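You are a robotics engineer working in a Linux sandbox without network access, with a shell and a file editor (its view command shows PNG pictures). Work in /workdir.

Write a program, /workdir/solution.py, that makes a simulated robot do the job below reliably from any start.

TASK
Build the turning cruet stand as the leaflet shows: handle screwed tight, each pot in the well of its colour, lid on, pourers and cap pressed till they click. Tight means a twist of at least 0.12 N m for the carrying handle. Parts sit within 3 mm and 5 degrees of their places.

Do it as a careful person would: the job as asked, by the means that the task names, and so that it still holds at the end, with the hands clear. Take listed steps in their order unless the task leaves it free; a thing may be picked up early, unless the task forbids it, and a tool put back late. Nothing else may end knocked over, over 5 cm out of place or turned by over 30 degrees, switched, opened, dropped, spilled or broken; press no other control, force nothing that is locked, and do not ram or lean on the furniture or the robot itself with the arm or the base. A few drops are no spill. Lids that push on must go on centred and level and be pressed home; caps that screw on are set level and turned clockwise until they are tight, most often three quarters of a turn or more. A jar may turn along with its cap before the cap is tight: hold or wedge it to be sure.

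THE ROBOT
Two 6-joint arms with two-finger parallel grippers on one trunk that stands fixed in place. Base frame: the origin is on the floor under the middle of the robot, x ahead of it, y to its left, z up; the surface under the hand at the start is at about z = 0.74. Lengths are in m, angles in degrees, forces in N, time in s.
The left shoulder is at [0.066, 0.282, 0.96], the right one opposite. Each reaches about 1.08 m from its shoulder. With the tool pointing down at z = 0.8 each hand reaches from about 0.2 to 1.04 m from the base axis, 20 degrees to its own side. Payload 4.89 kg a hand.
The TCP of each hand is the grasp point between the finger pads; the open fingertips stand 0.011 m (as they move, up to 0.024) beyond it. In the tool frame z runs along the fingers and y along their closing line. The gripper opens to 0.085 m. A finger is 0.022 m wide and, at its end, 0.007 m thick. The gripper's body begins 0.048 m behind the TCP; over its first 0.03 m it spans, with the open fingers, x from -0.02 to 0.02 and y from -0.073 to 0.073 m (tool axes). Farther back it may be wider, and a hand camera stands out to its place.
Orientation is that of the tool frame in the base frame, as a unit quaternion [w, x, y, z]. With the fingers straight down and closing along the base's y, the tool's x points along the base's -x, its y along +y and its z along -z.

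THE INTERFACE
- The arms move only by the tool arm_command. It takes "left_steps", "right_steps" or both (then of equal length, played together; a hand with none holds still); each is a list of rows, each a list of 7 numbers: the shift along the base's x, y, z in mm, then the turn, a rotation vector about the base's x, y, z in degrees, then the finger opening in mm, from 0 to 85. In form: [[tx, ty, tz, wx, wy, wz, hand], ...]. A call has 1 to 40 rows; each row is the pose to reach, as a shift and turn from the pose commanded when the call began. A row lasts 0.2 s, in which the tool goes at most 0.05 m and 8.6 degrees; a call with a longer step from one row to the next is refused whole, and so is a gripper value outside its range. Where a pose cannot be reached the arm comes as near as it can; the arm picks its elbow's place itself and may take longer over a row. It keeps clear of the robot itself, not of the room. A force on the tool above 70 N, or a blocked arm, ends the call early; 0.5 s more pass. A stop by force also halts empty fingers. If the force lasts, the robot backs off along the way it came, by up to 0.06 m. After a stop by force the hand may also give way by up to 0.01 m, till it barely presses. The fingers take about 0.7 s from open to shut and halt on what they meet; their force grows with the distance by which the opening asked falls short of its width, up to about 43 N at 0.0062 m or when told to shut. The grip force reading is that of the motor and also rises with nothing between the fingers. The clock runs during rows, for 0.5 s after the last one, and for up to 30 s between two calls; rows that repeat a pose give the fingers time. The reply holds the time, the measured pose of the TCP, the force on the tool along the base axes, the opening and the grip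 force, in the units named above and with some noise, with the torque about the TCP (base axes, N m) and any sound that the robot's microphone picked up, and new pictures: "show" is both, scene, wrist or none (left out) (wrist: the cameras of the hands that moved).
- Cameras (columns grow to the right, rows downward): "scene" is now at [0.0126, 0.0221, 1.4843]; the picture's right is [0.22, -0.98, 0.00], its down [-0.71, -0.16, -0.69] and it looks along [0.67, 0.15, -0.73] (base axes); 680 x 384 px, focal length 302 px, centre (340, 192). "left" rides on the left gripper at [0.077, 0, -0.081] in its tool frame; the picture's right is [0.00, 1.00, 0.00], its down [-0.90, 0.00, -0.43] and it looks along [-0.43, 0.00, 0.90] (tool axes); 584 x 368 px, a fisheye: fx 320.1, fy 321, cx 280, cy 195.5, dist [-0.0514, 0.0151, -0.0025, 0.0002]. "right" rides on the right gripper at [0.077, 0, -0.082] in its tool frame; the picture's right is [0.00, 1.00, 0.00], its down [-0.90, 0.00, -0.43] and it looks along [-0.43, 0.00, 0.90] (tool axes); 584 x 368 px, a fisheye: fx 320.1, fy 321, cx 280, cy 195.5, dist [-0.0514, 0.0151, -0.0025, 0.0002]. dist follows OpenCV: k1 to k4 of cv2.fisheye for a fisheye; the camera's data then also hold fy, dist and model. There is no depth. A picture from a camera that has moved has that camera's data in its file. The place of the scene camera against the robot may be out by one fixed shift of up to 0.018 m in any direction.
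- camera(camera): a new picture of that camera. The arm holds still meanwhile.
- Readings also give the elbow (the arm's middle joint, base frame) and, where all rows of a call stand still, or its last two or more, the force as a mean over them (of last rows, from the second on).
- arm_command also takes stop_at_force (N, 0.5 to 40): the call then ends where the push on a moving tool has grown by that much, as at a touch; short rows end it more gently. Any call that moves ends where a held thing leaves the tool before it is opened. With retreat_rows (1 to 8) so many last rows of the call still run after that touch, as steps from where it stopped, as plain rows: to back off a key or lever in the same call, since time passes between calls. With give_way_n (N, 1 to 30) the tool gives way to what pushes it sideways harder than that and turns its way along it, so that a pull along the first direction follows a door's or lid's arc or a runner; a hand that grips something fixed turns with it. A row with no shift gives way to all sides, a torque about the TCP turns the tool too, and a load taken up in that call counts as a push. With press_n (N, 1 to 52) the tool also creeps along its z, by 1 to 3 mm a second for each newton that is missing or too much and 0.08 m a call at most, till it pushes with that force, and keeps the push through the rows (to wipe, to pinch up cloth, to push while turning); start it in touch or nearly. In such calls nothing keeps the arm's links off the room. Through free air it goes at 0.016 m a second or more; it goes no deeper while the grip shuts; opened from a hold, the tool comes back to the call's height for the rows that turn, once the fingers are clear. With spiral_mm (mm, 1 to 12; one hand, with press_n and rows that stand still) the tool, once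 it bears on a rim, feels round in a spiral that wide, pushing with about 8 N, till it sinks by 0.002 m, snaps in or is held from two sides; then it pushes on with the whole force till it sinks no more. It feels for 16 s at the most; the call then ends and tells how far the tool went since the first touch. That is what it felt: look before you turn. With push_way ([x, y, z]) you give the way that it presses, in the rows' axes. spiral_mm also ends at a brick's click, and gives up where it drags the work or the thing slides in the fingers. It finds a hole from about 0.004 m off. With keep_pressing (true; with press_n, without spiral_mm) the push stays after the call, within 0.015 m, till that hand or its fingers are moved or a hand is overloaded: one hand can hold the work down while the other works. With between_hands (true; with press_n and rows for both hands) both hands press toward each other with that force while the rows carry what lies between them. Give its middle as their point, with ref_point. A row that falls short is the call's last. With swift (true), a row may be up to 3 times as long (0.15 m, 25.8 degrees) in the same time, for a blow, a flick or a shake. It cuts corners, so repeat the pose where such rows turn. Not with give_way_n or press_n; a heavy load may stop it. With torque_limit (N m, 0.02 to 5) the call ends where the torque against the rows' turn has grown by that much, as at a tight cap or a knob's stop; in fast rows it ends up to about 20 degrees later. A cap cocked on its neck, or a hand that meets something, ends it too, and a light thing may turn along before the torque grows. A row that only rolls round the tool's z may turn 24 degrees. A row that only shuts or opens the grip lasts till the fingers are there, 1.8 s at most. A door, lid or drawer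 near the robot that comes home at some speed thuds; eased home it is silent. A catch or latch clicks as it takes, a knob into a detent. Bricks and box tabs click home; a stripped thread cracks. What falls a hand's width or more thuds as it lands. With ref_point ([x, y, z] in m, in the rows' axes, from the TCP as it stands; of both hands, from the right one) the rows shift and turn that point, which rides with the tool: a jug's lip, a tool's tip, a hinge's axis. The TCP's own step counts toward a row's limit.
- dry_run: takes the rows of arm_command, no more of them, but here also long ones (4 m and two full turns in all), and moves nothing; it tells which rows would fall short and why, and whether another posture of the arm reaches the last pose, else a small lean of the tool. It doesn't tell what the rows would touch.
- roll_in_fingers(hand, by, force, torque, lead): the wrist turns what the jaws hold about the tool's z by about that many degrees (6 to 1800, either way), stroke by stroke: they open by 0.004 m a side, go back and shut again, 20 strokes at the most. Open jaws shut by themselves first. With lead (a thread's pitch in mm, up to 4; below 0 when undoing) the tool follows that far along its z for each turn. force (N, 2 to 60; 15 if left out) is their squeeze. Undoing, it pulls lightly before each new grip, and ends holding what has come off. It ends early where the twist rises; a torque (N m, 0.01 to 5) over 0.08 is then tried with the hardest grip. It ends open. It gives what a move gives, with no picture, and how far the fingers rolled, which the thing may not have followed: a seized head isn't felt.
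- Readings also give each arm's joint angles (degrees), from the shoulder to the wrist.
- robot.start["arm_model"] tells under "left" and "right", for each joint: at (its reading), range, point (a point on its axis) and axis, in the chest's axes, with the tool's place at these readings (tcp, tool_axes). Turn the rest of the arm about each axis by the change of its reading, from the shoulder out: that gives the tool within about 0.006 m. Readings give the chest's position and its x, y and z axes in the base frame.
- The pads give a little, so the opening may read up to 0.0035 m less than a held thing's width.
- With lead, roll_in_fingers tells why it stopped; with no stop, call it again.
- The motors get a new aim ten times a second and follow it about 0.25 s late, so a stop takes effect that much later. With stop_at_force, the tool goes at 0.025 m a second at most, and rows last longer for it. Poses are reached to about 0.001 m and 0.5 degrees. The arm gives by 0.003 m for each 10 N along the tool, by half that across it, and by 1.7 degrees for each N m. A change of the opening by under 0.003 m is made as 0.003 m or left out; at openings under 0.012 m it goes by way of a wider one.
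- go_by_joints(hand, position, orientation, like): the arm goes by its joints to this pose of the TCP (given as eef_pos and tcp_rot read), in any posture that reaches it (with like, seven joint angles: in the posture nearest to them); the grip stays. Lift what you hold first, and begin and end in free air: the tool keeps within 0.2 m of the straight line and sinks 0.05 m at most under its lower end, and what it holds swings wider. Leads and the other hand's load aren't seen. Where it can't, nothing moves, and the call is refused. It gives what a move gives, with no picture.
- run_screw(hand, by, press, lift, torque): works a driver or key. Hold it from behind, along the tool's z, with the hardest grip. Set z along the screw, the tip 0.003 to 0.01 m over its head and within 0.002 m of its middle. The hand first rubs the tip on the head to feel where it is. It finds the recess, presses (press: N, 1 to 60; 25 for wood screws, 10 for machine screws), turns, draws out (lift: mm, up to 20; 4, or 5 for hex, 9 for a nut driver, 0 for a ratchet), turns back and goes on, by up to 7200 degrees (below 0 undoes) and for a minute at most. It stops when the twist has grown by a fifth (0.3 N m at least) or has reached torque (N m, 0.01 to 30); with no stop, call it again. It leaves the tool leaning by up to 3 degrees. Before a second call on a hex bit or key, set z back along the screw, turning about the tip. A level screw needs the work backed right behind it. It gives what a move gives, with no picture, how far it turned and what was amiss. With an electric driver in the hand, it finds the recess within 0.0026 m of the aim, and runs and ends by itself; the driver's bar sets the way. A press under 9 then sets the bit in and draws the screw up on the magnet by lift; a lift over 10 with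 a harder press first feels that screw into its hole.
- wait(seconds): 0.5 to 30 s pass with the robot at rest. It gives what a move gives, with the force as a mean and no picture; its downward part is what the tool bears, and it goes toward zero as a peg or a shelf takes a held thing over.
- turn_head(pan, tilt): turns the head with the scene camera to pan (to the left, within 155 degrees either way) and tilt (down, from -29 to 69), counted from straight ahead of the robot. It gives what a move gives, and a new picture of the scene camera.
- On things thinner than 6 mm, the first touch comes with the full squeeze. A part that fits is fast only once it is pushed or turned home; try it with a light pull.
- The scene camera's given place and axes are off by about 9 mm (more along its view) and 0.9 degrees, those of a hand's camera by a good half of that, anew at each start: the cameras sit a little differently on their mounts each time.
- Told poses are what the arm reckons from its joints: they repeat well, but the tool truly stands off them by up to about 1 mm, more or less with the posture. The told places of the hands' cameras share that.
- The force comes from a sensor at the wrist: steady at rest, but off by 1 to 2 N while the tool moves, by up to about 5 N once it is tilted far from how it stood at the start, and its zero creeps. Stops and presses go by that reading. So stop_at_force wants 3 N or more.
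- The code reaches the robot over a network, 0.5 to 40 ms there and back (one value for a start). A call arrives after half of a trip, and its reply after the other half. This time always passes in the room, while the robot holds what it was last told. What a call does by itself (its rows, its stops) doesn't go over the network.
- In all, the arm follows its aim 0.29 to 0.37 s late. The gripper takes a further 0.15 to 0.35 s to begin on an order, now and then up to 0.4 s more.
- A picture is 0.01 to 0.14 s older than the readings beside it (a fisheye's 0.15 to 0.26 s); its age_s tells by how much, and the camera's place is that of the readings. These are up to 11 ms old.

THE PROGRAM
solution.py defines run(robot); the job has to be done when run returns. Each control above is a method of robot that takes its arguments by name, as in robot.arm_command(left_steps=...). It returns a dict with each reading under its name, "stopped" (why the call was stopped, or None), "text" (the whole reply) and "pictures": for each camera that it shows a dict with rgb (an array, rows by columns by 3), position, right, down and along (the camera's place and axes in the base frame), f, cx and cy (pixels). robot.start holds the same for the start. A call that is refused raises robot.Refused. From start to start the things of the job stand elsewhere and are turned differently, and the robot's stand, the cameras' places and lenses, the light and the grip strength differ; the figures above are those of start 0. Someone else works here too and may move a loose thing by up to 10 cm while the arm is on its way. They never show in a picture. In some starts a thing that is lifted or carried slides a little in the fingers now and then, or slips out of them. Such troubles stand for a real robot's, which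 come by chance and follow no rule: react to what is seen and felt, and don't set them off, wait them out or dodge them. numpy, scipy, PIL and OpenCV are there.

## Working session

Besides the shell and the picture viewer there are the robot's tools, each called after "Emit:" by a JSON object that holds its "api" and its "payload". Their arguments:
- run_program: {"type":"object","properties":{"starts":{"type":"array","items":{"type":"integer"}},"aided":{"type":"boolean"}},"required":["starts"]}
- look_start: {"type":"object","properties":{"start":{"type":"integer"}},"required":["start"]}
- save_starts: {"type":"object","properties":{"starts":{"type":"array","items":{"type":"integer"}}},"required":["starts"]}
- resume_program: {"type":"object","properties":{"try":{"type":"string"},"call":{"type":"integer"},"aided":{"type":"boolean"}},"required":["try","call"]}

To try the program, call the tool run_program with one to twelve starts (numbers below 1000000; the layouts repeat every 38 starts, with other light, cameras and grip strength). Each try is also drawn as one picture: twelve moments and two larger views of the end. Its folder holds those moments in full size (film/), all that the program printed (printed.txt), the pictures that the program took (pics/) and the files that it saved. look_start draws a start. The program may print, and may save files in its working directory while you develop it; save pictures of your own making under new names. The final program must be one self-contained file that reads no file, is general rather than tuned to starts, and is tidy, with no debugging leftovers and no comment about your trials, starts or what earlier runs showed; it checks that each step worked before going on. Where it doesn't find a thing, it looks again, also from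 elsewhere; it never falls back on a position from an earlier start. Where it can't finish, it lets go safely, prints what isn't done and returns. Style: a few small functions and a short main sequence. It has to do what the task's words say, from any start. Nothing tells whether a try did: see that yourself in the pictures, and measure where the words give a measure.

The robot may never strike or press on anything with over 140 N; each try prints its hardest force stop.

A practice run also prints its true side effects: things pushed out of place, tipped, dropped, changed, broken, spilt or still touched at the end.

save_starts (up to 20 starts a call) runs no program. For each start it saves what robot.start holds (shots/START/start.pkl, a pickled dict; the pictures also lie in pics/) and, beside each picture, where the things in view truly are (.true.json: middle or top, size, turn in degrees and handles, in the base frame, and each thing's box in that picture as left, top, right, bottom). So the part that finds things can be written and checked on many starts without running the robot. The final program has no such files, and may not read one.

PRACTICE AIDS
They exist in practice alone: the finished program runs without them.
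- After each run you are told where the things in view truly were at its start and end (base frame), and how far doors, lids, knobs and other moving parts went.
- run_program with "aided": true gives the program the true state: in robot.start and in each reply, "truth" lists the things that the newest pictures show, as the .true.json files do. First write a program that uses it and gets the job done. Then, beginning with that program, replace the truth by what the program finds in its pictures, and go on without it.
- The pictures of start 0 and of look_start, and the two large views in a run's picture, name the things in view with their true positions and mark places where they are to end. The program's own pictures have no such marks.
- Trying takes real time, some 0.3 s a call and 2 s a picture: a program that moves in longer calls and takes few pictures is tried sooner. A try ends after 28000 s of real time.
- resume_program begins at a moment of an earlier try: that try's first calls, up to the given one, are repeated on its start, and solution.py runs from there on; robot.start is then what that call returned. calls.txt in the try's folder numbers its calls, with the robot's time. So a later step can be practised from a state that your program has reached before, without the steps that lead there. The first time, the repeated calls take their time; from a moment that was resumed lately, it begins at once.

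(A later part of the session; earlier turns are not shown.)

Emit:
{"api": "run_program", "payload": {"starts": [2056,2057,2059,2061,2063,2065,2066,2067,2068,2069,2070,2071]}}

```text
start 2056: the program ran to its end; ended at 883 s after 346 calls; force stops 0; side effects: none; picture: runs/028_start2056/film.png
truly, at the start (base frame, m): iron foot middle [0.721, 0.165, 0.793], turned 7.0 degrees; bearing ring middle [0.518, 0.289, 0.755], turned 112.0 degrees; bamboo turntable middle [0.755, 0.443, 0.772], turned -90.0 degrees; soy sauce cruet middle [0.932, -0.036, 0.762], turned 93.0 degrees; vinegar cruet middle [0.74, -0.119, 0.791], turned 82.0 degrees; chilli pot middle [0.733, -0.003, 0.773], turned 51.0 degrees; chilli pot lid middle [0.54, 0.012, 0.767], turned 159.0 degrees; toothpick holder middle [0.838, 0.198, 0.781], turned -172.0 degrees; carrying handle middle [0.62, 0.428, 0.765], turned 45.0 degrees; steel pourer middle [0.626, -0.125, 0.765], turned -134.0 degrees; steel pourer middle [0.57, -0.04, 0.765], turned 59.0 degrees; toothpick cap middle [0.664, 0.029, 0.761], turned -170.0 degrees; blue board middle [0.695, 0.188, 0.753], turned -90.0 degrees; yellow t-shirt middle [0.666, -0.312, 0.752], its own corners (two of the hem, then the upper outer ends) [[0.541, -0.241, 0.742], [0.554, -0.238, 0.752], [0.642, -0.322, 0.756], [0.647, -0.338, 0.745]], the middle of its top edge [0.568, -0.383, 0.749], 25% lying open; cruet stand leaflet middle [0.969, 0.488, 0.873], turned -90.0 degrees
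truly, at the end (base frame, m): iron foot middle [0.721, 0.165, 0.793], turned 7.0 degrees; bamboo turntable middle [0.721, 0.164, 0.802], turned -123.0 degrees; soy sauce cruet middle [0.71, 0.218, 0.828], turned 73.0 degrees; vinegar cruet middle [0.667, 0.152, 0.828], turned 133.0 degrees; chilli pot middle [0.733, 0.11, 0.81], turned -175.0 degrees; chilli pot lid middle [0.732, 0.11, 0.839], turned -74.0 degrees; toothpick holder middle [0.775, 0.175, 0.819], turned 48.0 degrees; carrying handle middle [0.721, 0.165, 0.864], turned 150.0 degrees; steel pourer middle [0.71, 0.218, 0.876], turned 174.0 degrees; steel pourer middle [0.667, 0.152, 0.876], turned 64.0 degrees; toothpick cap middle [0.775, 0.175, 0.849], turned 21.0 degrees
While at the pourer: the pourer is no longer where it was.
The cruet stand is built.

start 2057: the program ran to its end; ended at 783 s after 305 calls; force stops 0; side effects: none; picture: runs/028_start2057/film.png
truly, at the start (base frame, m): iron foot middle [0.717, 0.149, 0.793], turned -90.0 degrees; bearing ring middle [0.572, 0.172, 0.757], turned 25.0 degrees; bamboo turntable middle [0.727, 0.443, 0.772], turned 11.0 degrees; soy sauce cruet middle [0.823, 0.014, 0.791], turned -52.0 degrees; vinegar cruet middle [0.65, -0.162, 0.791], turned -132.0 degrees; chilli pot middle [0.747, -0.236, 0.768], turned 48.0 degrees; chilli pot lid middle [0.849, 0.176, 0.767], turned -55.0 degrees; toothpick holder middle [0.733, -0.005, 0.781], turned 157.0 degrees; carrying handle middle [0.585, 0.408, 0.765], turned -38.0 degrees; steel pourer middle [0.821, -0.102, 0.764], turned -31.0 degrees; steel pourer middle [0.729, -0.109, 0.765], turned -59.0 degrees; toothpick cap middle [0.588, 0.053, 0.761], turned 80.0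 degrees; yellow t-shirt middle [0.666, -0.362, 0.752], its own corners (two of the hem, then the upper outer ends) [[0.541, -0.291, 0.742], [0.554, -0.288, 0.752], [0.642, -0.372, 0.756], [0.647, -0.388, 0.745]], the middle of its top edge [0.568, -0.433, 0.749], 25% lying open; blue board middle [0.687, 0.15, 0.753], turned -90.0 degrees; cruet stand leaflet middle [0.969, 0.438, 0.873], turned -90.0 degrees
truly, at the end (base frame, m): iron foot middle [0.717, 0.149, 0.793], turned -90.0 degrees; bamboo turntable middle [0.717, 0.149, 0.802], turned -16.0 degrees; soy sauce cruet middle [0.669, 0.121, 0.828], turned -7.0 degrees; vinegar cruet middle [0.744, 0.1, 0.828], turned 16.0 degrees; chilli pot middle [0.765, 0.175, 0.81], turned 50.0 degrees; chilli pot lid middle [0.766, 0.175, 0.839], turned 170.0 degrees; toothpick holder middle [0.69, 0.197, 0.818], turned 123.0 degrees; carrying handle middle [0.717, 0.149, 0.864], turned 178.0 degrees; steel pourer middle [0.669, 0.121, 0.876], turned -101.0 degrees; steel pourer middle [0.744, 0.1, 0.876], turned 17.0 degrees; toothpick cap middle [0.69, 0.197, 0.849], turned 35.0 degrees; yellow t-shirt middle [0.666, -0.362, 0.752], its own corners (two of the hem, then the upper outer ends) [[0.541, -0.291, 0.742], [0.554, -0.288, 0.752], [0.642, -0.372, 0.756], [0.647, -0.388, 0.745]], the middle of its top edge [0.568, -0.433, 0.749], 25% lying open
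The cruet stand is built.

start 2059: the program ran to its end; ended at 1164 s after 478 calls; force stops 0; side effects: none; picture: runs/028_start2059/film.png
truly, at the start (base frame, m): iron foot middle [0.749, 0.125, 0.793], turned 89.0 degrees; bearing ring middle [0.621, 0.058, 0.757], turned 63.0 degrees; bamboo turntable middle [0.769, 0.408, 0.772], turned 169.0 degrees; soy sauce cruet middle [0.898, -0.331, 0.762], turned 9.0 degrees; vinegar cruet middle [0.738, 0.005, 0.791], turned 172.0 degrees; chilli pot middle [0.88, 0.01, 0.773], turned 138.0 degrees; chilli pot lid middle [0.612, -0.054, 0.767], turned -3.0 degrees; toothpick holder middle [0.76, -0.187, 0.781], turned -89.0 degrees; carrying handle middle [0.622, 0.293, 0.765], turned 57.0 degrees; steel pourer middle [0.706, -0.23, 0.764], turned 4.0 degrees; steel pourer middle [0.829, -0.138, 0.764], turned 6.0 degrees; toothpick cap middle [0.672, -0.17, 0.761], turned 156.0 degrees; yellow t-shirt middle [0.716, -0.412, 0.752], its own corners (two of the hem, then the upper outer ends) [[0.591, -0.341, 0.742], [0.604, -0.338, 0.752], [0.692, -0.422, 0.756], [0.697, -0.438, 0.745]], the middle of its top edge [0.618, -0.483, 0.749], 25% lying open; blue board middle [0.732, 0.106, 0.753], turned -88.0 degrees
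truly, at the end (base frame, m): iron foot middle [0.75, 0.125, 0.793], turned 89.0 degrees; bamboo turntable middle [0.749, 0.125, 0.802], turned 142.0 degrees; soy sauce cruet middle [0.804, 0.132, 0.828], turned -52.0 degrees; vinegar cruet middle [0.742, 0.18, 0.828], turned 109.0 degrees; chilli pot middle [0.694, 0.118, 0.81], turned 178.0 degrees; chilli pot lid middle [0.694, 0.118, 0.839], turned 21.0 degrees; toothpick holder middle [0.757, 0.069, 0.818], turned -103.0 degrees; carrying handle middle [0.75, 0.125, 0.864], turned -131.0 degrees; steel pourer middle [0.742, 0.18, 0.876], turned 156.0 degrees; steel pourer middle [0.804, 0.132, 0.876], turned 21.0 degrees; toothpick cap middle [0.757, 0.069, 0.849], turned -51.0 degrees
While at the holder: the holder is no longer where it was.
While at the holder: a part has slipped.
While at the pot: a part has slipped.
The cruet stand is built.

start 2061: the program ran to its end; ended at 873 s after 335 calls; force stops 0; side effects: none; picture: runs/028_start2061/film.png
truly, at the start (base frame, m): iron foot middle [0.74, 0.138, 0.793], turned 138.0 degrees; bearing ring middle [0.577, 0.127, 0.757], turned -128.0 degrees; bamboo turntable middle [0.691, 0.405, 0.772], turned 102.0 degrees; soy sauce cruet middle [0.604, -0.088, 0.791], turned -95.0 degrees; vinegar cruet middle [0.576, 0.03, 0.791], turned -65.0 degrees; chilli pot middle [0.695, -0.077, 0.773], turned -167.0 degrees; chilli pot lid middle [0.682, -0.222, 0.767], turned -4.0 degrees; toothpick holder middle [0.839, -0.325, 0.756], turned -4.0 degrees; carrying handle middle [0.566, 0.225, 0.765], turned 174.0 degrees; steel pourer middle [0.74, -0.226, 0.764], turned 180.0 degrees; steel pourer middle [0.627, -0.158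, 0.765], turned 111.0 degrees; toothpick cap middle [0.874, -0.054, 0.757], turned -10.0 degrees; yellow t-shirt middle [0.666, -0.412, 0.752], its own corners (two of the hem, then the upper outer ends) [[0.541, -0.341, 0.742], [0.554, -0.338, 0.752], [0.642, -0.422, 0.756], [0.647, -0.438, 0.745]], the middle of its top edge [0.568, -0.483, 0.749], 25% lying open; blue board middle [0.695, 0.088, 0.753], turned -90.0 degrees
truly, at the end (base frame, m): iron foot middle [0.74, 0.138, 0.793], turned 138.0 degrees; bamboo turntable middle [0.74, 0.138, 0.802], turned 85.0 degrees; soy sauce cruet middle [0.776, 0.095, 0.828], turned 79.0 degrees; vinegar cruet middle [0.783, 0.173, 0.828], turned -169.0 degrees; chilli pot middle [0.705, 0.18, 0.81], turned 174.0 degrees; chilli pot lid middle [0.705, 0.18, 0.839], turned -5.0 degrees; toothpick holder middle [0.697, 0.103, 0.818], turned -163.0 degrees; carrying handle middle [0.74, 0.138, 0.864], turned 136.0 degrees; steel pourer middle [0.776, 0.095, 0.876], turned -25.0 degrees; steel pourer middle [0.783, 0.173, 0.876], turned -35.0 degrees; toothpick cap middle [0.697, 0.103, 0.849], turned 87.0 degrees; yellow t-shirt middle [0.666, -0.412, 0.752], its own corners (two of the hem, then the upper outer ends) [[0.541, -0.341, 0.742], [0.554, -0.338, 0.752], [0.642, -0.422, 0.756], [0.647, -0.438, 0.745]], the middle of its top edge [0.568, -0.483, 0.749], 25% lying open
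While at the holder: the holder is no longer where it was.
The cruet stand is built.

start 2063: the program ran to its end; ended at 868 s after 348 calls; force stops 0; side effects: none; picture: runs/028_start2063/film.png
truly, at the start (base frame, m): iron foot middle [0.774, 0.104, 0.793], turned -90.0 degrees; bearing ring middle [0.623, 0.178, 0.757], turned -26.0 degrees; bamboo turntable middle [0.76, 0.356, 0.772], turned 104.0 degrees; soy sauce cruet middle [0.695, -0.229, 0.791], turned -170.0 degrees; vinegar cruet middle [0.9, -0.103, 0.791], turned -159.0 degrees; chilli pot middle [0.849, -0.279, 0.769], turned -120.0 degrees; chilli pot lid middle [0.75, -0.144, 0.767], turned -147.0 degrees; toothpick holder middle [0.618, -0.08, 0.781], turned 144.0 degrees; carrying handle middle [0.606, 0.249, 0.765], turned 37.0 degrees; steel pourer middle [0.63, 0.035, 0.764], turned 2.0 degrees; steel pourer middle [0.816, 0.002, 0.764], turned 60.0 degrees; toothpick cap middle [0.742, -0.017, 0.761], turned -170.0 degrees; yellow t-shirt middle [0.716, -0.412, 0.752], its own corners (two of the hem, then the upper outer ends) [[0.591, -0.341, 0.742], [0.604, -0.338, 0.752], [0.692, -0.422, 0.756], [0.697, -0.438, 0.745]], the middle of its top edge [0.618, -0.483, 0.749], 25% lying open; blue board middle [0.744, 0.104, 0.753], turned -90.0 degrees
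truly, at the end (base frame, m): iron foot middle [0.774, 0.104, 0.793], turned -90.0 degrees; bamboo turntable middle [0.773, 0.104, 0.802], turned 90.0 degrees; soy sauce cruet middle [0.813, 0.063, 0.828], turned 4.0 degrees; vinegar cruet middle [0.813, 0.143, 0.828], turned 100.0 degrees; chilli pot middle [0.734, 0.143, 0.81], turned -49.0 degrees; chilli pot lid middle [0.734, 0.142, 0.839], turned -167.0 degrees; toothpick holder middle [0.734, 0.063, 0.818], turned -144.0 degrees; carrying handle middle [0.774, 0.104, 0.864], turned 179.0 degrees; steel pourer middle [0.813, 0.143, 0.876], turned 32.0 degrees; steel pourer middle [0.813, 0.063, 0.876], turned 168.0 degrees; toothpick cap middle [0.734, 0.063, 0.849], turned -130.0 degrees
The cruet stand is built.

start 2065: the program ran to its end; ended at 1049 s after 409 calls; force stops 0; side effects: none; picture: runs/028_start2065/film.png
truly, at the start (base frame, m): iron foot middle [0.783, 0.022, 0.793], turned 12.0 degrees; bearing ring middle [0.576, 0.08, 0.757], turned 131.0 degrees; bamboo turntable middle [0.736, 0.27, 0.772], turned 76.0 degrees; soy sauce cruet middle [0.66, -0.307, 0.791], turned -85.0 degrees; vinegar cruet middle [0.455, -0.113, 0.762], turned 88.0 degrees; chilli pot middle [0.836, -0.122, 0.773], turned -152.0 degrees; chilli pot lid middle [0.725, -0.345, 0.761], turned 2.0 degrees; toothpick holder middle [0.631, -0.245, 0.781], turned 74.0 degrees; carrying handle middle [0.577, 0.203, 0.765], turned 149.0 degrees; steel pourer middle [0.588, -0.065, 0.764], turned 33.0 degrees; steel pourer middle [0.674, -0.16, 0.765], turned 12.0 degrees; toothpick cap middle [0.726, -0.238, 0.761], turned 156.0 degrees; yellow t-shirt middle [0.666, -0.461, 0.752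], its own corners (two of the hem, then the upper outer ends) [[0.541, -0.39, 0.742], [0.554, -0.387, 0.752], [0.642, -0.472, 0.756], [0.647, -0.488, 0.745]], the middle of its top edge [0.569, -0.533, 0.749], 25% lying open; blue board middle [0.695, 0.038, 0.753], turned -90.0 degrees; cruet stand leaflet middle [0.969, 0.338, 0.873], turned -90.0 degrees
truly, at the end (base frame, m): iron foot middle [0.783, 0.022, 0.793], turned 12.0 degrees; bamboo turntable middle [0.784, 0.023, 0.802], turned 60.0 degrees; soy sauce cruet middle [0.798, -0.032, 0.828], turned 60.0 degrees; vinegar cruet middle [0.838, 0.037, 0.828], turned 70.0 degrees; chilli pot middle [0.77, 0.076, 0.81], turned -163.0 degrees; chilli pot lid middle [0.77, 0.076, 0.839], turned -120.0 degrees; toothpick holder middle [0.729, 0.008, 0.818], turned 126.0 degrees; carrying handle middle [0.783, 0.022, 0.864], turned -128.0 degrees; steel pourer middle [0.798, -0.032, 0.876], turned -38.0 degrees; steel pourer middle [0.838, 0.037, 0.876], turned 115.0 degrees; toothpick cap middle [0.729, 0.008, 0.849], turned -171.0 degrees; yellow t-shirt middle [0.666, -0.461, 0.752], its own corners (two of the hem, then the upper outer ends) [[0.541, -0.39, 0.742], [0.554, -0.387, 0.752], [0.642, -0.472, 0.756], [0.647, -0.488, 0.745]], the middle of its top edge [0.569, -0.533, 0.749], 25% lying open
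While at the soy: the soy did not stay where it was put.
While at the lid: a part has slipped.
The cruet stand is built.

start 2066: the program ran to its end; ended at 825 s after 316 calls; force stops 0; side effects: none; picture: runs/028_start2066/film.png
truly, at the start (base frame, m): iron foot middle [0.674, 0.157, 0.793], turned 8.0 degrees; bearing ring middle [0.537, 0.207, 0.757], turned 16.0 degrees; bamboo turntable middle [0.65, 0.467, 0.772], turned 140.0 degrees; soy sauce cruet middle [0.576, -0.161, 0.791], turned -38.0 degrees; vinegar cruet middle [0.644, 0.022, 0.791], turned -92.0 degrees; chilli pot middle [0.781, -0.16, 0.773], turned 147.0 degrees; chilli pot lid middle [0.67, -0.108, 0.767], turned -6.0 degrees; toothpick holder middle [0.727, -0.02, 0.781], turned -29.0 degrees; carrying handle middle [0.485, 0.316, 0.765], turned 78.0 degrees; steel pourer middle [0.917, -0.017, 0.753], turned -26.0 degrees; steel pourer middle [0.762, -0.218, 0.764], turned 2.0 degrees; toothpick cap middle [0.495, -0.02, 0.761], turned 70.0 degrees; yellow t-shirt middle [0.616, -0.361, 0.752], its own corners (two of the hem, then the upper outer ends) [[0.491, -0.29, 0.742], [0.504, -0.287, 0.752], [0.592, -0.372, 0.756], [0.597, -0.388, 0.745]], the middle of its top edge [0.518, -0.433, 0.749], 25% lying open; blue board middle [0.631, 0.154, 0.753], turned -91.0 degrees
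truly, at the end (base frame, m): iron foot middle [0.674, 0.157, 0.793], turned 8.0 degrees; bamboo turntable middle [0.673, 0.157, 0.802], turned 103.0 degrees; soy sauce cruet middle [0.72, 0.127, 0.828], turned 158.0 degrees; vinegar cruet middle [0.702, 0.204, 0.828], turned -178.0 degrees; chilli pot middle [0.626, 0.187, 0.81], turned 161.0 degrees; chilli pot lid middle [0.626, 0.188, 0.839], turned -11.0 degrees; toothpick holder middle [0.644, 0.11, 0.818], turned 56.0 degrees; carrying handle middle [0.674, 0.157, 0.864], turned 41.0 degrees; steel pourer middle [0.72, 0.127, 0.876], turned -176.0 degrees; steel pourer middle [0.702, 0.204, 0.876], turned 89.0 degrees; toothpick cap middle [0.644, 0.11, 0.849], turned 154.0 degrees; yellow t-shirt middle [0.616, -0.361, 0.752], its own corners (two of the hem, then the upper outer ends) [[0.491, -0.29, 0.742], [0.504, -0.287, 0.752], [0.592, -0.372, 0.756], [0.597, -0.388, 0.745]], the middle of its top edge [0.518, -0.433, 0.749], 25% lying open
While at the turntable: the vinegar is no longer where it was.
The cruet stand is built.

start 2067: the program ran to its end; ended at 970 s after 395 calls; force stops 0; side effects: none; picture: runs/028_start2067/film.png
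truly, at the start (base frame, m): iron foot middle [0.788, 0.022, 0.793], turned -90.0 degrees; bearing ring middle [0.584, -0.055, 0.757], turned 171.0 degrees; bamboo turntable middle [0.689, 0.261, 0.772], turned 59.0 degrees; soy sauce cruet middle [0.781, -0.163, 0.791], turned 38.0 degrees; vinegar cruet middle [0.6, -0.221, 0.791], turned -118.0 degrees; chilli pot middle [0.88, -0.32, 0.768], turned 36.0 degrees; chilli pot lid middle [0.648, -0.142, 0.767], turned -59.0 degrees; toothpick holder middle [0.747, -0.233, 0.781], turned 75.0 degrees; carrying handle middle [0.514, 0.21, 0.761], turned 168.0 degrees; steel pourer middle [0.449, -0.086, 0.753], turned -56.0 degrees; steel pourer middle [0.783, -0.409, 0.753], turned 92.0 degrees; toothpick cap middle [0.651, 0.036, 0.761], turned -165.0 degrees; blue board middle [0.695, 0.038, 0.753], turned -90.0 degrees; yellow t-shirt middle [0.666, -0.461, 0.752], its own corners (two of the hem, then the upper outer ends) [[0.541, -0.39, 0.742], [0.554, -0.387, 0.752], [0.642, -0.472, 0.756], [0.647, -0.488, 0.745]], the middle of its top edge [0.569, -0.533, 0.749], 25% lying open
truly, at the end (base frame, m): iron foot middle [0.755, -0.022, 0.793], turned -82.0 degrees; bamboo turntable middle [0.755, -0.021, 0.802], turned 25.0 degrees; soy sauce cruet middle [0.737, -0.074, 0.828], turned 149.0 degrees; vinegar cruet middle [0.807, -0.041, 0.828], turned 121.0 degrees; chilli pot middle [0.774, 0.032, 0.81], turned -61.0 degrees; chilli pot lid middle [0.774, 0.032, 0.839], turned -124.0 degrees; toothpick holder middle [0.702, -0.003, 0.818], turned 38.0 degrees; carrying handle middle [0.755, -0.022, 0.864], turned 166.0 degrees; steel pourer middle [0.807, -0.041, 0.876], turned -168.0 degrees; steel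 pourer middle [0.737, -0.074, 0.876], turned -75.0 degrees; toothpick cap middle [0.702, -0.003, 0.849], turned -163.0 degrees; yellow t-shirt middle [0.666, -0.461, 0.752], its own corners (two of the hem, then the upper outer ends) [[0.541, -0.39, 0.742], [0.554, -0.387, 0.752], [0.642, -0.472, 0.756], [0.647, -0.488, 0.745]], the middle of its top edge [0.569, -0.533, 0.749], 25% lying open
While at the handle: a part has slipped.
While at the vinegar: the vinegar is no longer where it was.
The cruet stand is built.

start 2068: the program ran to its end; ended at 1049 s after 429 calls; force stops 0; side effects: none; picture: runs/028_start2068/film.png
truly, at the start (base frame, m): iron foot middle [0.882, 0.068, 0.791], turned -73.0 degrees; bearing ring middle [0.64, 0.073, 0.757], turned -93.0 degrees; bamboo turntable middle [0.683, 0.411, 0.772], turned 119.0 degrees; soy sauce cruet middle [0.816, -0.263, 0.791], turned -25.0 degrees; vinegar cruet middle [0.722, -0.132, 0.791], turned 140.0 degrees; chilli pot middle [0.646, -0.253, 0.773], turned -77.0 degrees; chilli pot lid middle [0.547, -0.059, 0.767], turned -53.0 degrees; toothpick holder middle [0.624, -0.02, 0.781], turned 74.0 degrees; carrying handle middle [0.576, 0.251, 0.765], turned 1.0 degrees; steel pourer middle [0.73, -0.313, 0.751], turned -110.0 degrees; steel pourer middle [0.611, -0.079, 0.764], turned 50.0 degrees; toothpick cap middle [0.72, -0.026, 0.761], turned 15.0 degrees; yellow t-shirt middle [0.666, -0.411, 0.752], its own corners (two of the hem, then the upper outer ends) [[0.541, -0.34, 0.742], [0.554, -0.337, 0.752], [0.642, -0.422, 0.756], [0.647, -0.438, 0.745]], the middle of its top edge [0.569, -0.483, 0.749], 25% lying open; blue board middle [0.695, 0.088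, 0.753], turned -90.0 degrees
truly, at the end (base frame, m): iron foot middle [0.735, 0.188, 0.793], turned -79.0 degrees; bamboo turntable middle [0.735, 0.189, 0.802], turned 86.0 degrees; soy sauce cruet middle [0.772, 0.147, 0.828], turned 144.0 degrees; vinegar cruet middle [0.778, 0.225, 0.828], turned 37.0 degrees; chilli pot middle [0.699, 0.231, 0.81], turned -88.0 degrees; chilli pot lid middle [0.699, 0.231, 0.839], turned -70.0 degrees; toothpick holder middle [0.694, 0.153, 0.819], turned 139.0 degrees; carrying handle middle [0.735, 0.188, 0.864], turned -1.0 degrees; steel pourer middle [0.778, 0.225, 0.876], turned 123.0 degrees; steel pourer middle [0.772, 0.147, 0.876], turned -53.0 degrees; toothpick cap middle [0.694, 0.153, 0.849], turned 68.0 degrees; yellow t-shirt middle [0.666, -0.411, 0.752], its own corners (two of the hem, then the upper outer ends) [[0.541, -0.34, 0.742], [0.554, -0.337, 0.752], [0.642, -0.422, 0.756], [0.647, -0.438, 0.745]], the middle of its top edge [0.569, -0.483, 0.749], 25% lying open
While at the cap: a part has slipped.
While at the cap: the cap did not stay where it was put.
The cruet stand is built.

start 2069: the program ran to its end; ended at 1111 s after 437 calls; force stops 0; side effects: none; picture: runs/028_start2069/film.png
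truly, at the start (base frame, m): iron foot middle [0.655, 0.069, 0.793], turned 167.0 degrees; bearing ring middle [0.477, 0.195, 0.757], turned 82.0 degrees; bamboo turntable middle [0.679, 0.319, 0.772], turned -2.0 degrees; soy sauce cruet middle [0.797, 0.052, 0.791], turned 90.0 degrees; vinegar cruet middle [0.615, -0.148, 0.791], turned -35.0 degrees; chilli pot middle [0.762, -0.279, 0.773], turned 47.0 degrees; chilli pot lid middle [0.764, -0.203, 0.767], turned 6.0 degrees; toothpick holder middle [0.642, -0.219, 0.781], turned 158.0 degrees; carrying handle middle [0.539, 0.282, 0.765], turned -163.0 degrees; steel pourer middle [0.537, 0.203, 0.764], turned -27.0 degrees; steel pourer middle [0.531, -0.048, 0.764], turned -57.0 degrees; toothpick cap middle [0.429, -0.098, 0.749], turned -96.0 degrees; blue board middle [0.645, 0.088, 0.753], turned -90.0 degrees; yellow t-shirt middle [0.616, -0.412, 0.752], its own corners (two of the hem, then the upper outer ends) [[0.491, -0.341, 0.742], [0.504, -0.338, 0.752], [0.592, -0.422, 0.756], [0.597, -0.438, 0.745]], the middle of its top edge [0.518, -0.483, 0.749], 25% lying open; cruet stand leaflet middle [0.919, 0.388, 0.873], turned -90.0 degrees
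truly, at the end (base frame, m): iron foot middle [0.655, 0.069, 0.793], turned 167.0 degrees; bamboo turntable middle [0.655, 0.069, 0.802], turned -20.0 degrees; soy sauce cruet middle [0.604, 0.045, 0.828], turned 103.0 degrees; vinegar cruet middle [0.679, 0.019, 0.828], turned 67.0 degrees; chilli pot middle [0.705, 0.093, 0.81], turned -91.0 degrees; chilli pot lid middle [0.706, 0.093, 0.839], turned -141.0 degrees; toothpick holder middle [0.632, 0.12, 0.818], turned 133.0 degrees; carrying handle middle [0.655, 0.069, 0.864], turned 148.0 degrees; steel pourer middle [0.604, 0.045, 0.876], turned -60.0 degrees; steel pourer middle [0.679, 0.019, 0.876], turned -69.0 degrees; toothpick cap middle [0.632, 0.12, 0.849], turned -87.0 degrees; yellow t-shirt middle [0.616, -0.412, 0.752], its own corners (two of the hem, then the upper outer ends) [[0.491, -0.341, 0.742], [0.504, -0.338, 0.752], [0.592, -0.422, 0.756], [0.597, -0.438, 0.745]], the middle of its top edge [0.518, -0.483, 0.749], 25% lying open
While at the ring: the ring does not go onto its seat.
While at the pourer: a part has slipped.
While at the pourer 2: a part has slipped.
The cruet stand is built.

start 2070: the program ran to its end; ended at 957 s after 368 calls; force stops 0; side effects: none; picture: runs/028_start2070/film.png
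truly, at the start (base frame, m): iron foot middle [0.725, 0.188, 0.793], turned -90.0 degrees; bearing ring middle [0.59, 0.248, 0.757], turned -90.0 degrees; bamboo turntable middle [0.707, 0.5, 0.772], turned -144.0 degrees; soy sauce cruet middle [0.81, 0.068, 0.791], turned 82.0 degrees; vinegar cruet middle [0.926, -0.024, 0.762], turned -89.0 degrees; chilli pot middle [0.722, -0.138, 0.773], turned 178.0 degrees; chilli pot lid middle [0.664, 0.033, 0.767], turned -115.0 degrees; toothpick holder middle [0.633, -0.087, 0.781], turned -86.0 degrees; carrying handle middle [0.576, 0.339, 0.765], turned -82.0 degrees; steel pourer middle [0.51, 0.291, 0.752], turned 90.0 degrees; steel pourer middle [0.584, 0.166, 0.764], turned -41.0 degrees; toothpick cap middle [0.536, -0.004, 0.761], turned 93.0 degrees; blue board middle [0.695, 0.188, 0.753], turned -90.0 degrees; cruet stand leaflet middle [0.969, 0.488, 0.873], turned -90.0 degrees; yellow t-shirt middle [0.666, -0.312, 0.752], its own corners (two of the hem, then the upper outer ends) [[0.541, -0.241, 0.742], [0.554, -0.238, 0.752], [0.642, -0.322, 0.756], [0.647, -0.338, 0.745]], the middle of its top edge [0.568, -0.383, 0.749], 25% lying open
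truly, at the end (base frame, m): iron foot middle [0.725, 0.188, 0.793], turned -90.0 degrees; bamboo turntable middle [0.724, 0.188, 0.802], turned -179.0 degrees; soy sauce cruet middle [0.763, 0.228, 0.828], turned -34.0 degrees; vinegar cruet middle [0.683, 0.226, 0.828], turned -163.0 degrees; chilli pot middle [0.686, 0.148, 0.81], turned -101.0 degrees; chilli pot lid middle [0.687, 0.147, 0.839], turned -52.0 degrees; toothpick holder middle [0.766, 0.149, 0.818], turned 74.0 degrees; carrying handle middle [0.725, 0.188, 0.864], turned 138.0 degrees; steel pourer middle [0.763, 0.228, 0.876], turned 17.0 degrees; steel pourer middle [0.683, 0.226, 0.876], turned -122.0 degrees; toothpick cap middle [0.766, 0.149, 0.849], turned -96.0 degrees
While at the pourer 2: the pourer 2 is no longer where it was.
The cruet stand is built.

start 2071: the program ran to its end; ended at 788 s after 319 calls; force stops 0; side effects: none; picture: runs/028_start2071/film.png
truly, at the start (base frame, m): iron foot middle [0.667, 0.152, 0.793], turned 93.0 degrees; bearing ring middle [0.53, 0.222, 0.757], turned 94.0 degrees; bamboo turntable middle [0.609, 0.48, 0.772], turned -10.0 degrees; soy sauce cruet middle [0.726, 0.027, 0.791], turned 154.0 degrees; vinegar cruet middle [0.874, 0.033, 0.762], turned 85.0 degrees; chilli pot middle [0.462, 0.003, 0.769], turned -127.0 degrees; chilli pot lid middle [0.645, 0.021, 0.767], turned -71.0 degrees; toothpick holder middle [0.601, -0.162, 0.781], turned 77.0 degrees; carrying handle middle [0.555, 0.328, 0.794], turned -90.0 degrees; steel pourer middle [0.697, -0.16, 0.764], turned 2.0 degrees; steel pourer middle [0.792, 0.14, 0.764], turned 37.0 degrees; toothpick cap middle [0.6, -0.063, 0.761], turned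 -18.0 degrees; yellow t-shirt middle [0.616, -0.312, 0.752], its own corners (two of the hem, then the upper outer ends) [[0.491, -0.241, 0.742], [0.504, -0.238, 0.752], [0.592, -0.322, 0.756], [0.597, -0.338, 0.745]], the middle of its top edge [0.518, -0.383, 0.749], 25% lying open; blue board middle [0.645, 0.188, 0.753], turned -90.0 degrees
truly, at the end (base frame, m): iron foot middle [0.667, 0.152, 0.793], turned 93.0 degrees; bamboo turntable middle [0.667, 0.152, 0.802], turned -50.0 degrees; soy sauce cruet middle [0.611, 0.156, 0.828], turned 165.0 degrees; vinegar cruet middle [0.663, 0.096, 0.828], turned 111.0 degrees; chilli pot middle [0.722, 0.146, 0.81], turned -117.0 degrees; chilli pot lid middle [0.723, 0.145, 0.839], turned 147.0 degrees; toothpick holder middle [0.672, 0.207, 0.818], turned 25.0 degrees; carrying handle middle [0.667, 0.152, 0.864], turned -114.0 degrees; steel pourer middle [0.663, 0.096, 0.876], turned -54.0 degrees; steel pourer middle [0.611, 0.156, 0.876], turned -174.0 degrees; toothpick cap middle [0.672, 0.207, 0.849], turned -57.0 degrees; yellow t-shirt middle [0.616, -0.312, 0.752], its own corners (two of the hem, then the upper outer ends) [[0.491, -0.241, 0.742], [0.504, -0.238, 0.752], [0.592, -0.322, 0.756], [0.597, -0.338, 0.745]], the middle of its top edge [0.518, -0.383, 0.749], 25% lying open
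The cruet stand is built.
```

```bash
cd /workdir && cmp solution.py dev/tidy_v2.py && cmp solution.py runs/028_start2071/solution.py && cat > dev/endcheck.py <<'E'
"""endcheck.py < rows: start, foot xyz, turntable xyz turn, soy, vinegar, pot, lid, holder, handle, pourer, pourer, cap (xyz each, mm)"""
import sys, numpy as np
W={'soy':225,'vinegar':315,'pot':45,'holder':135}; H={'soy':35.5,'vinegar':35.5,'pot':17.5,'holder':26}
for line in sys.stdin:
    v=np.array(line.split(),float)
    if not len(v): continue
    foot,tt,a=v[1:4],v[4:7],v[7]; P=dict(zip('soy vinegar pot lid holder handle p1 p2 cap'.split(),v[8:].reshape(-1,3)))
    e={'turntable':tt-foot-[0,0,9.3],'handle':P['handle']-foot-[0,0,71.3]}
    for n,b in W.items(): e[n]=P[n]-[tt[0]+56*np.cos(np.radians(a+b)),tt[1]+56*np.sin(np.radians(a+b)),foot[2]+H[n]-.3]
    e['lid']=P['lid']-P['pot']-[0,0,29]; e['cap']=P['cap']-P['holder']-[0,0,30.5]
    for n in('soy','vinegar'): e['pourer '+n]=min((P[p]-P[n]-[0,0,48] for p in('p1','p2')),key=np.linalg.norm)
    w=max(e,key=lambda n:np.linalg.norm(e[n])); print(int(v[0]),'worst',w,'%.1f mm'%np.linalg.norm(e[w]))
E
python3 dev/endcheck.py <<'E'
2056 721 165 793 721 164 802 -123 710 218 828 667 152 828 733 110 810 732 110 839 775 175 819 721 165 864 710 218 876 667 152 876 775 175 849
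2057 717 149 793 717 149 802 -16 669 121 828 744 100 828 765 175 810 766 175 839 690 197 818 717 149 864 669 121 876 744 100 876 690 197 849
2059 750 125 793 749 125 802 142 804 132 828 742 180 828 694 118 810 694 118 839 757 69 818 750 125 864 742 180 876 804 132 876 757 69 849
2061 740 138 793 740 138 802 85 776 95 828 783 173 828 705 180 810 705 180 839 697 103 818 740 138 864 776 95 876 783 173 876 697 103 849
2063 774 104 793 773 104 802 90 813 63 828 813 143 828 734 143 810 734 142 839 734 63 818 774 104 864 813 143 876 813 63 876 734 63 849
2065 783 22 793 784 23 802 60 798 -32 828 838 37 828 770 76 810 770 76 839 729 8 818 783 22 864 798 -32 876 838 37 876 729 8 849
2066 674 157 793 673 157 802 103 720 127 828 702 204 828 626 187 810 626 188 839 644 110 818 674 157 864 720 127 876 702 204 876 644 110 849
2067 755 -22 793 755 -21 802 25 737 -74 828 807 -41 828 774 32 810 774 32 839 702 -3 818 755 -22 864 807 -41 876 737 -74 876 702 -3 849
2068 735 188 793 735 189 802 86 772 147 828 778 225 828 699 231 810 699 231 839 694 153 819 735 188 864 778 225 876 772 147 876 694 153 849
2069 655 69 793 655 69 802 -20 604 45 828 679 19 828 705 93 810 706 93 839 632 120 818 655 69 864 604 45 876 679 19 876 632 120 849
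2070 725 188 793 724 188 802 -179 763 228 828 683 226 828 686 148 810 687 147 839 766 149 818 725 188 864 763 228 876 683 226 876 766 149 849
2071 667 152 793 667 152 802 -50 611 156 828 663 96 828 722 146 810 723 145 839 672 207 818 667 152 864 663 96 876 611 156 876 672 207 849
E
```

```text
2056 worst holder 1.1 mm
2057 worst pot 1.5 mm
2059 worst holder 1.4 mm
2061 worst pot 1.4 mm
2063 worst holder 1.7 mm
2065 worst turntable 1.4 mm
2066 worst holder 1.1 mm
2067 worst holder 1.4 mm
2068 worst holder 1.5 mm
2069 worst lid 1.0 mm
2070 worst holder 1.9 mm
2071 worst lid 1.4 mm
```

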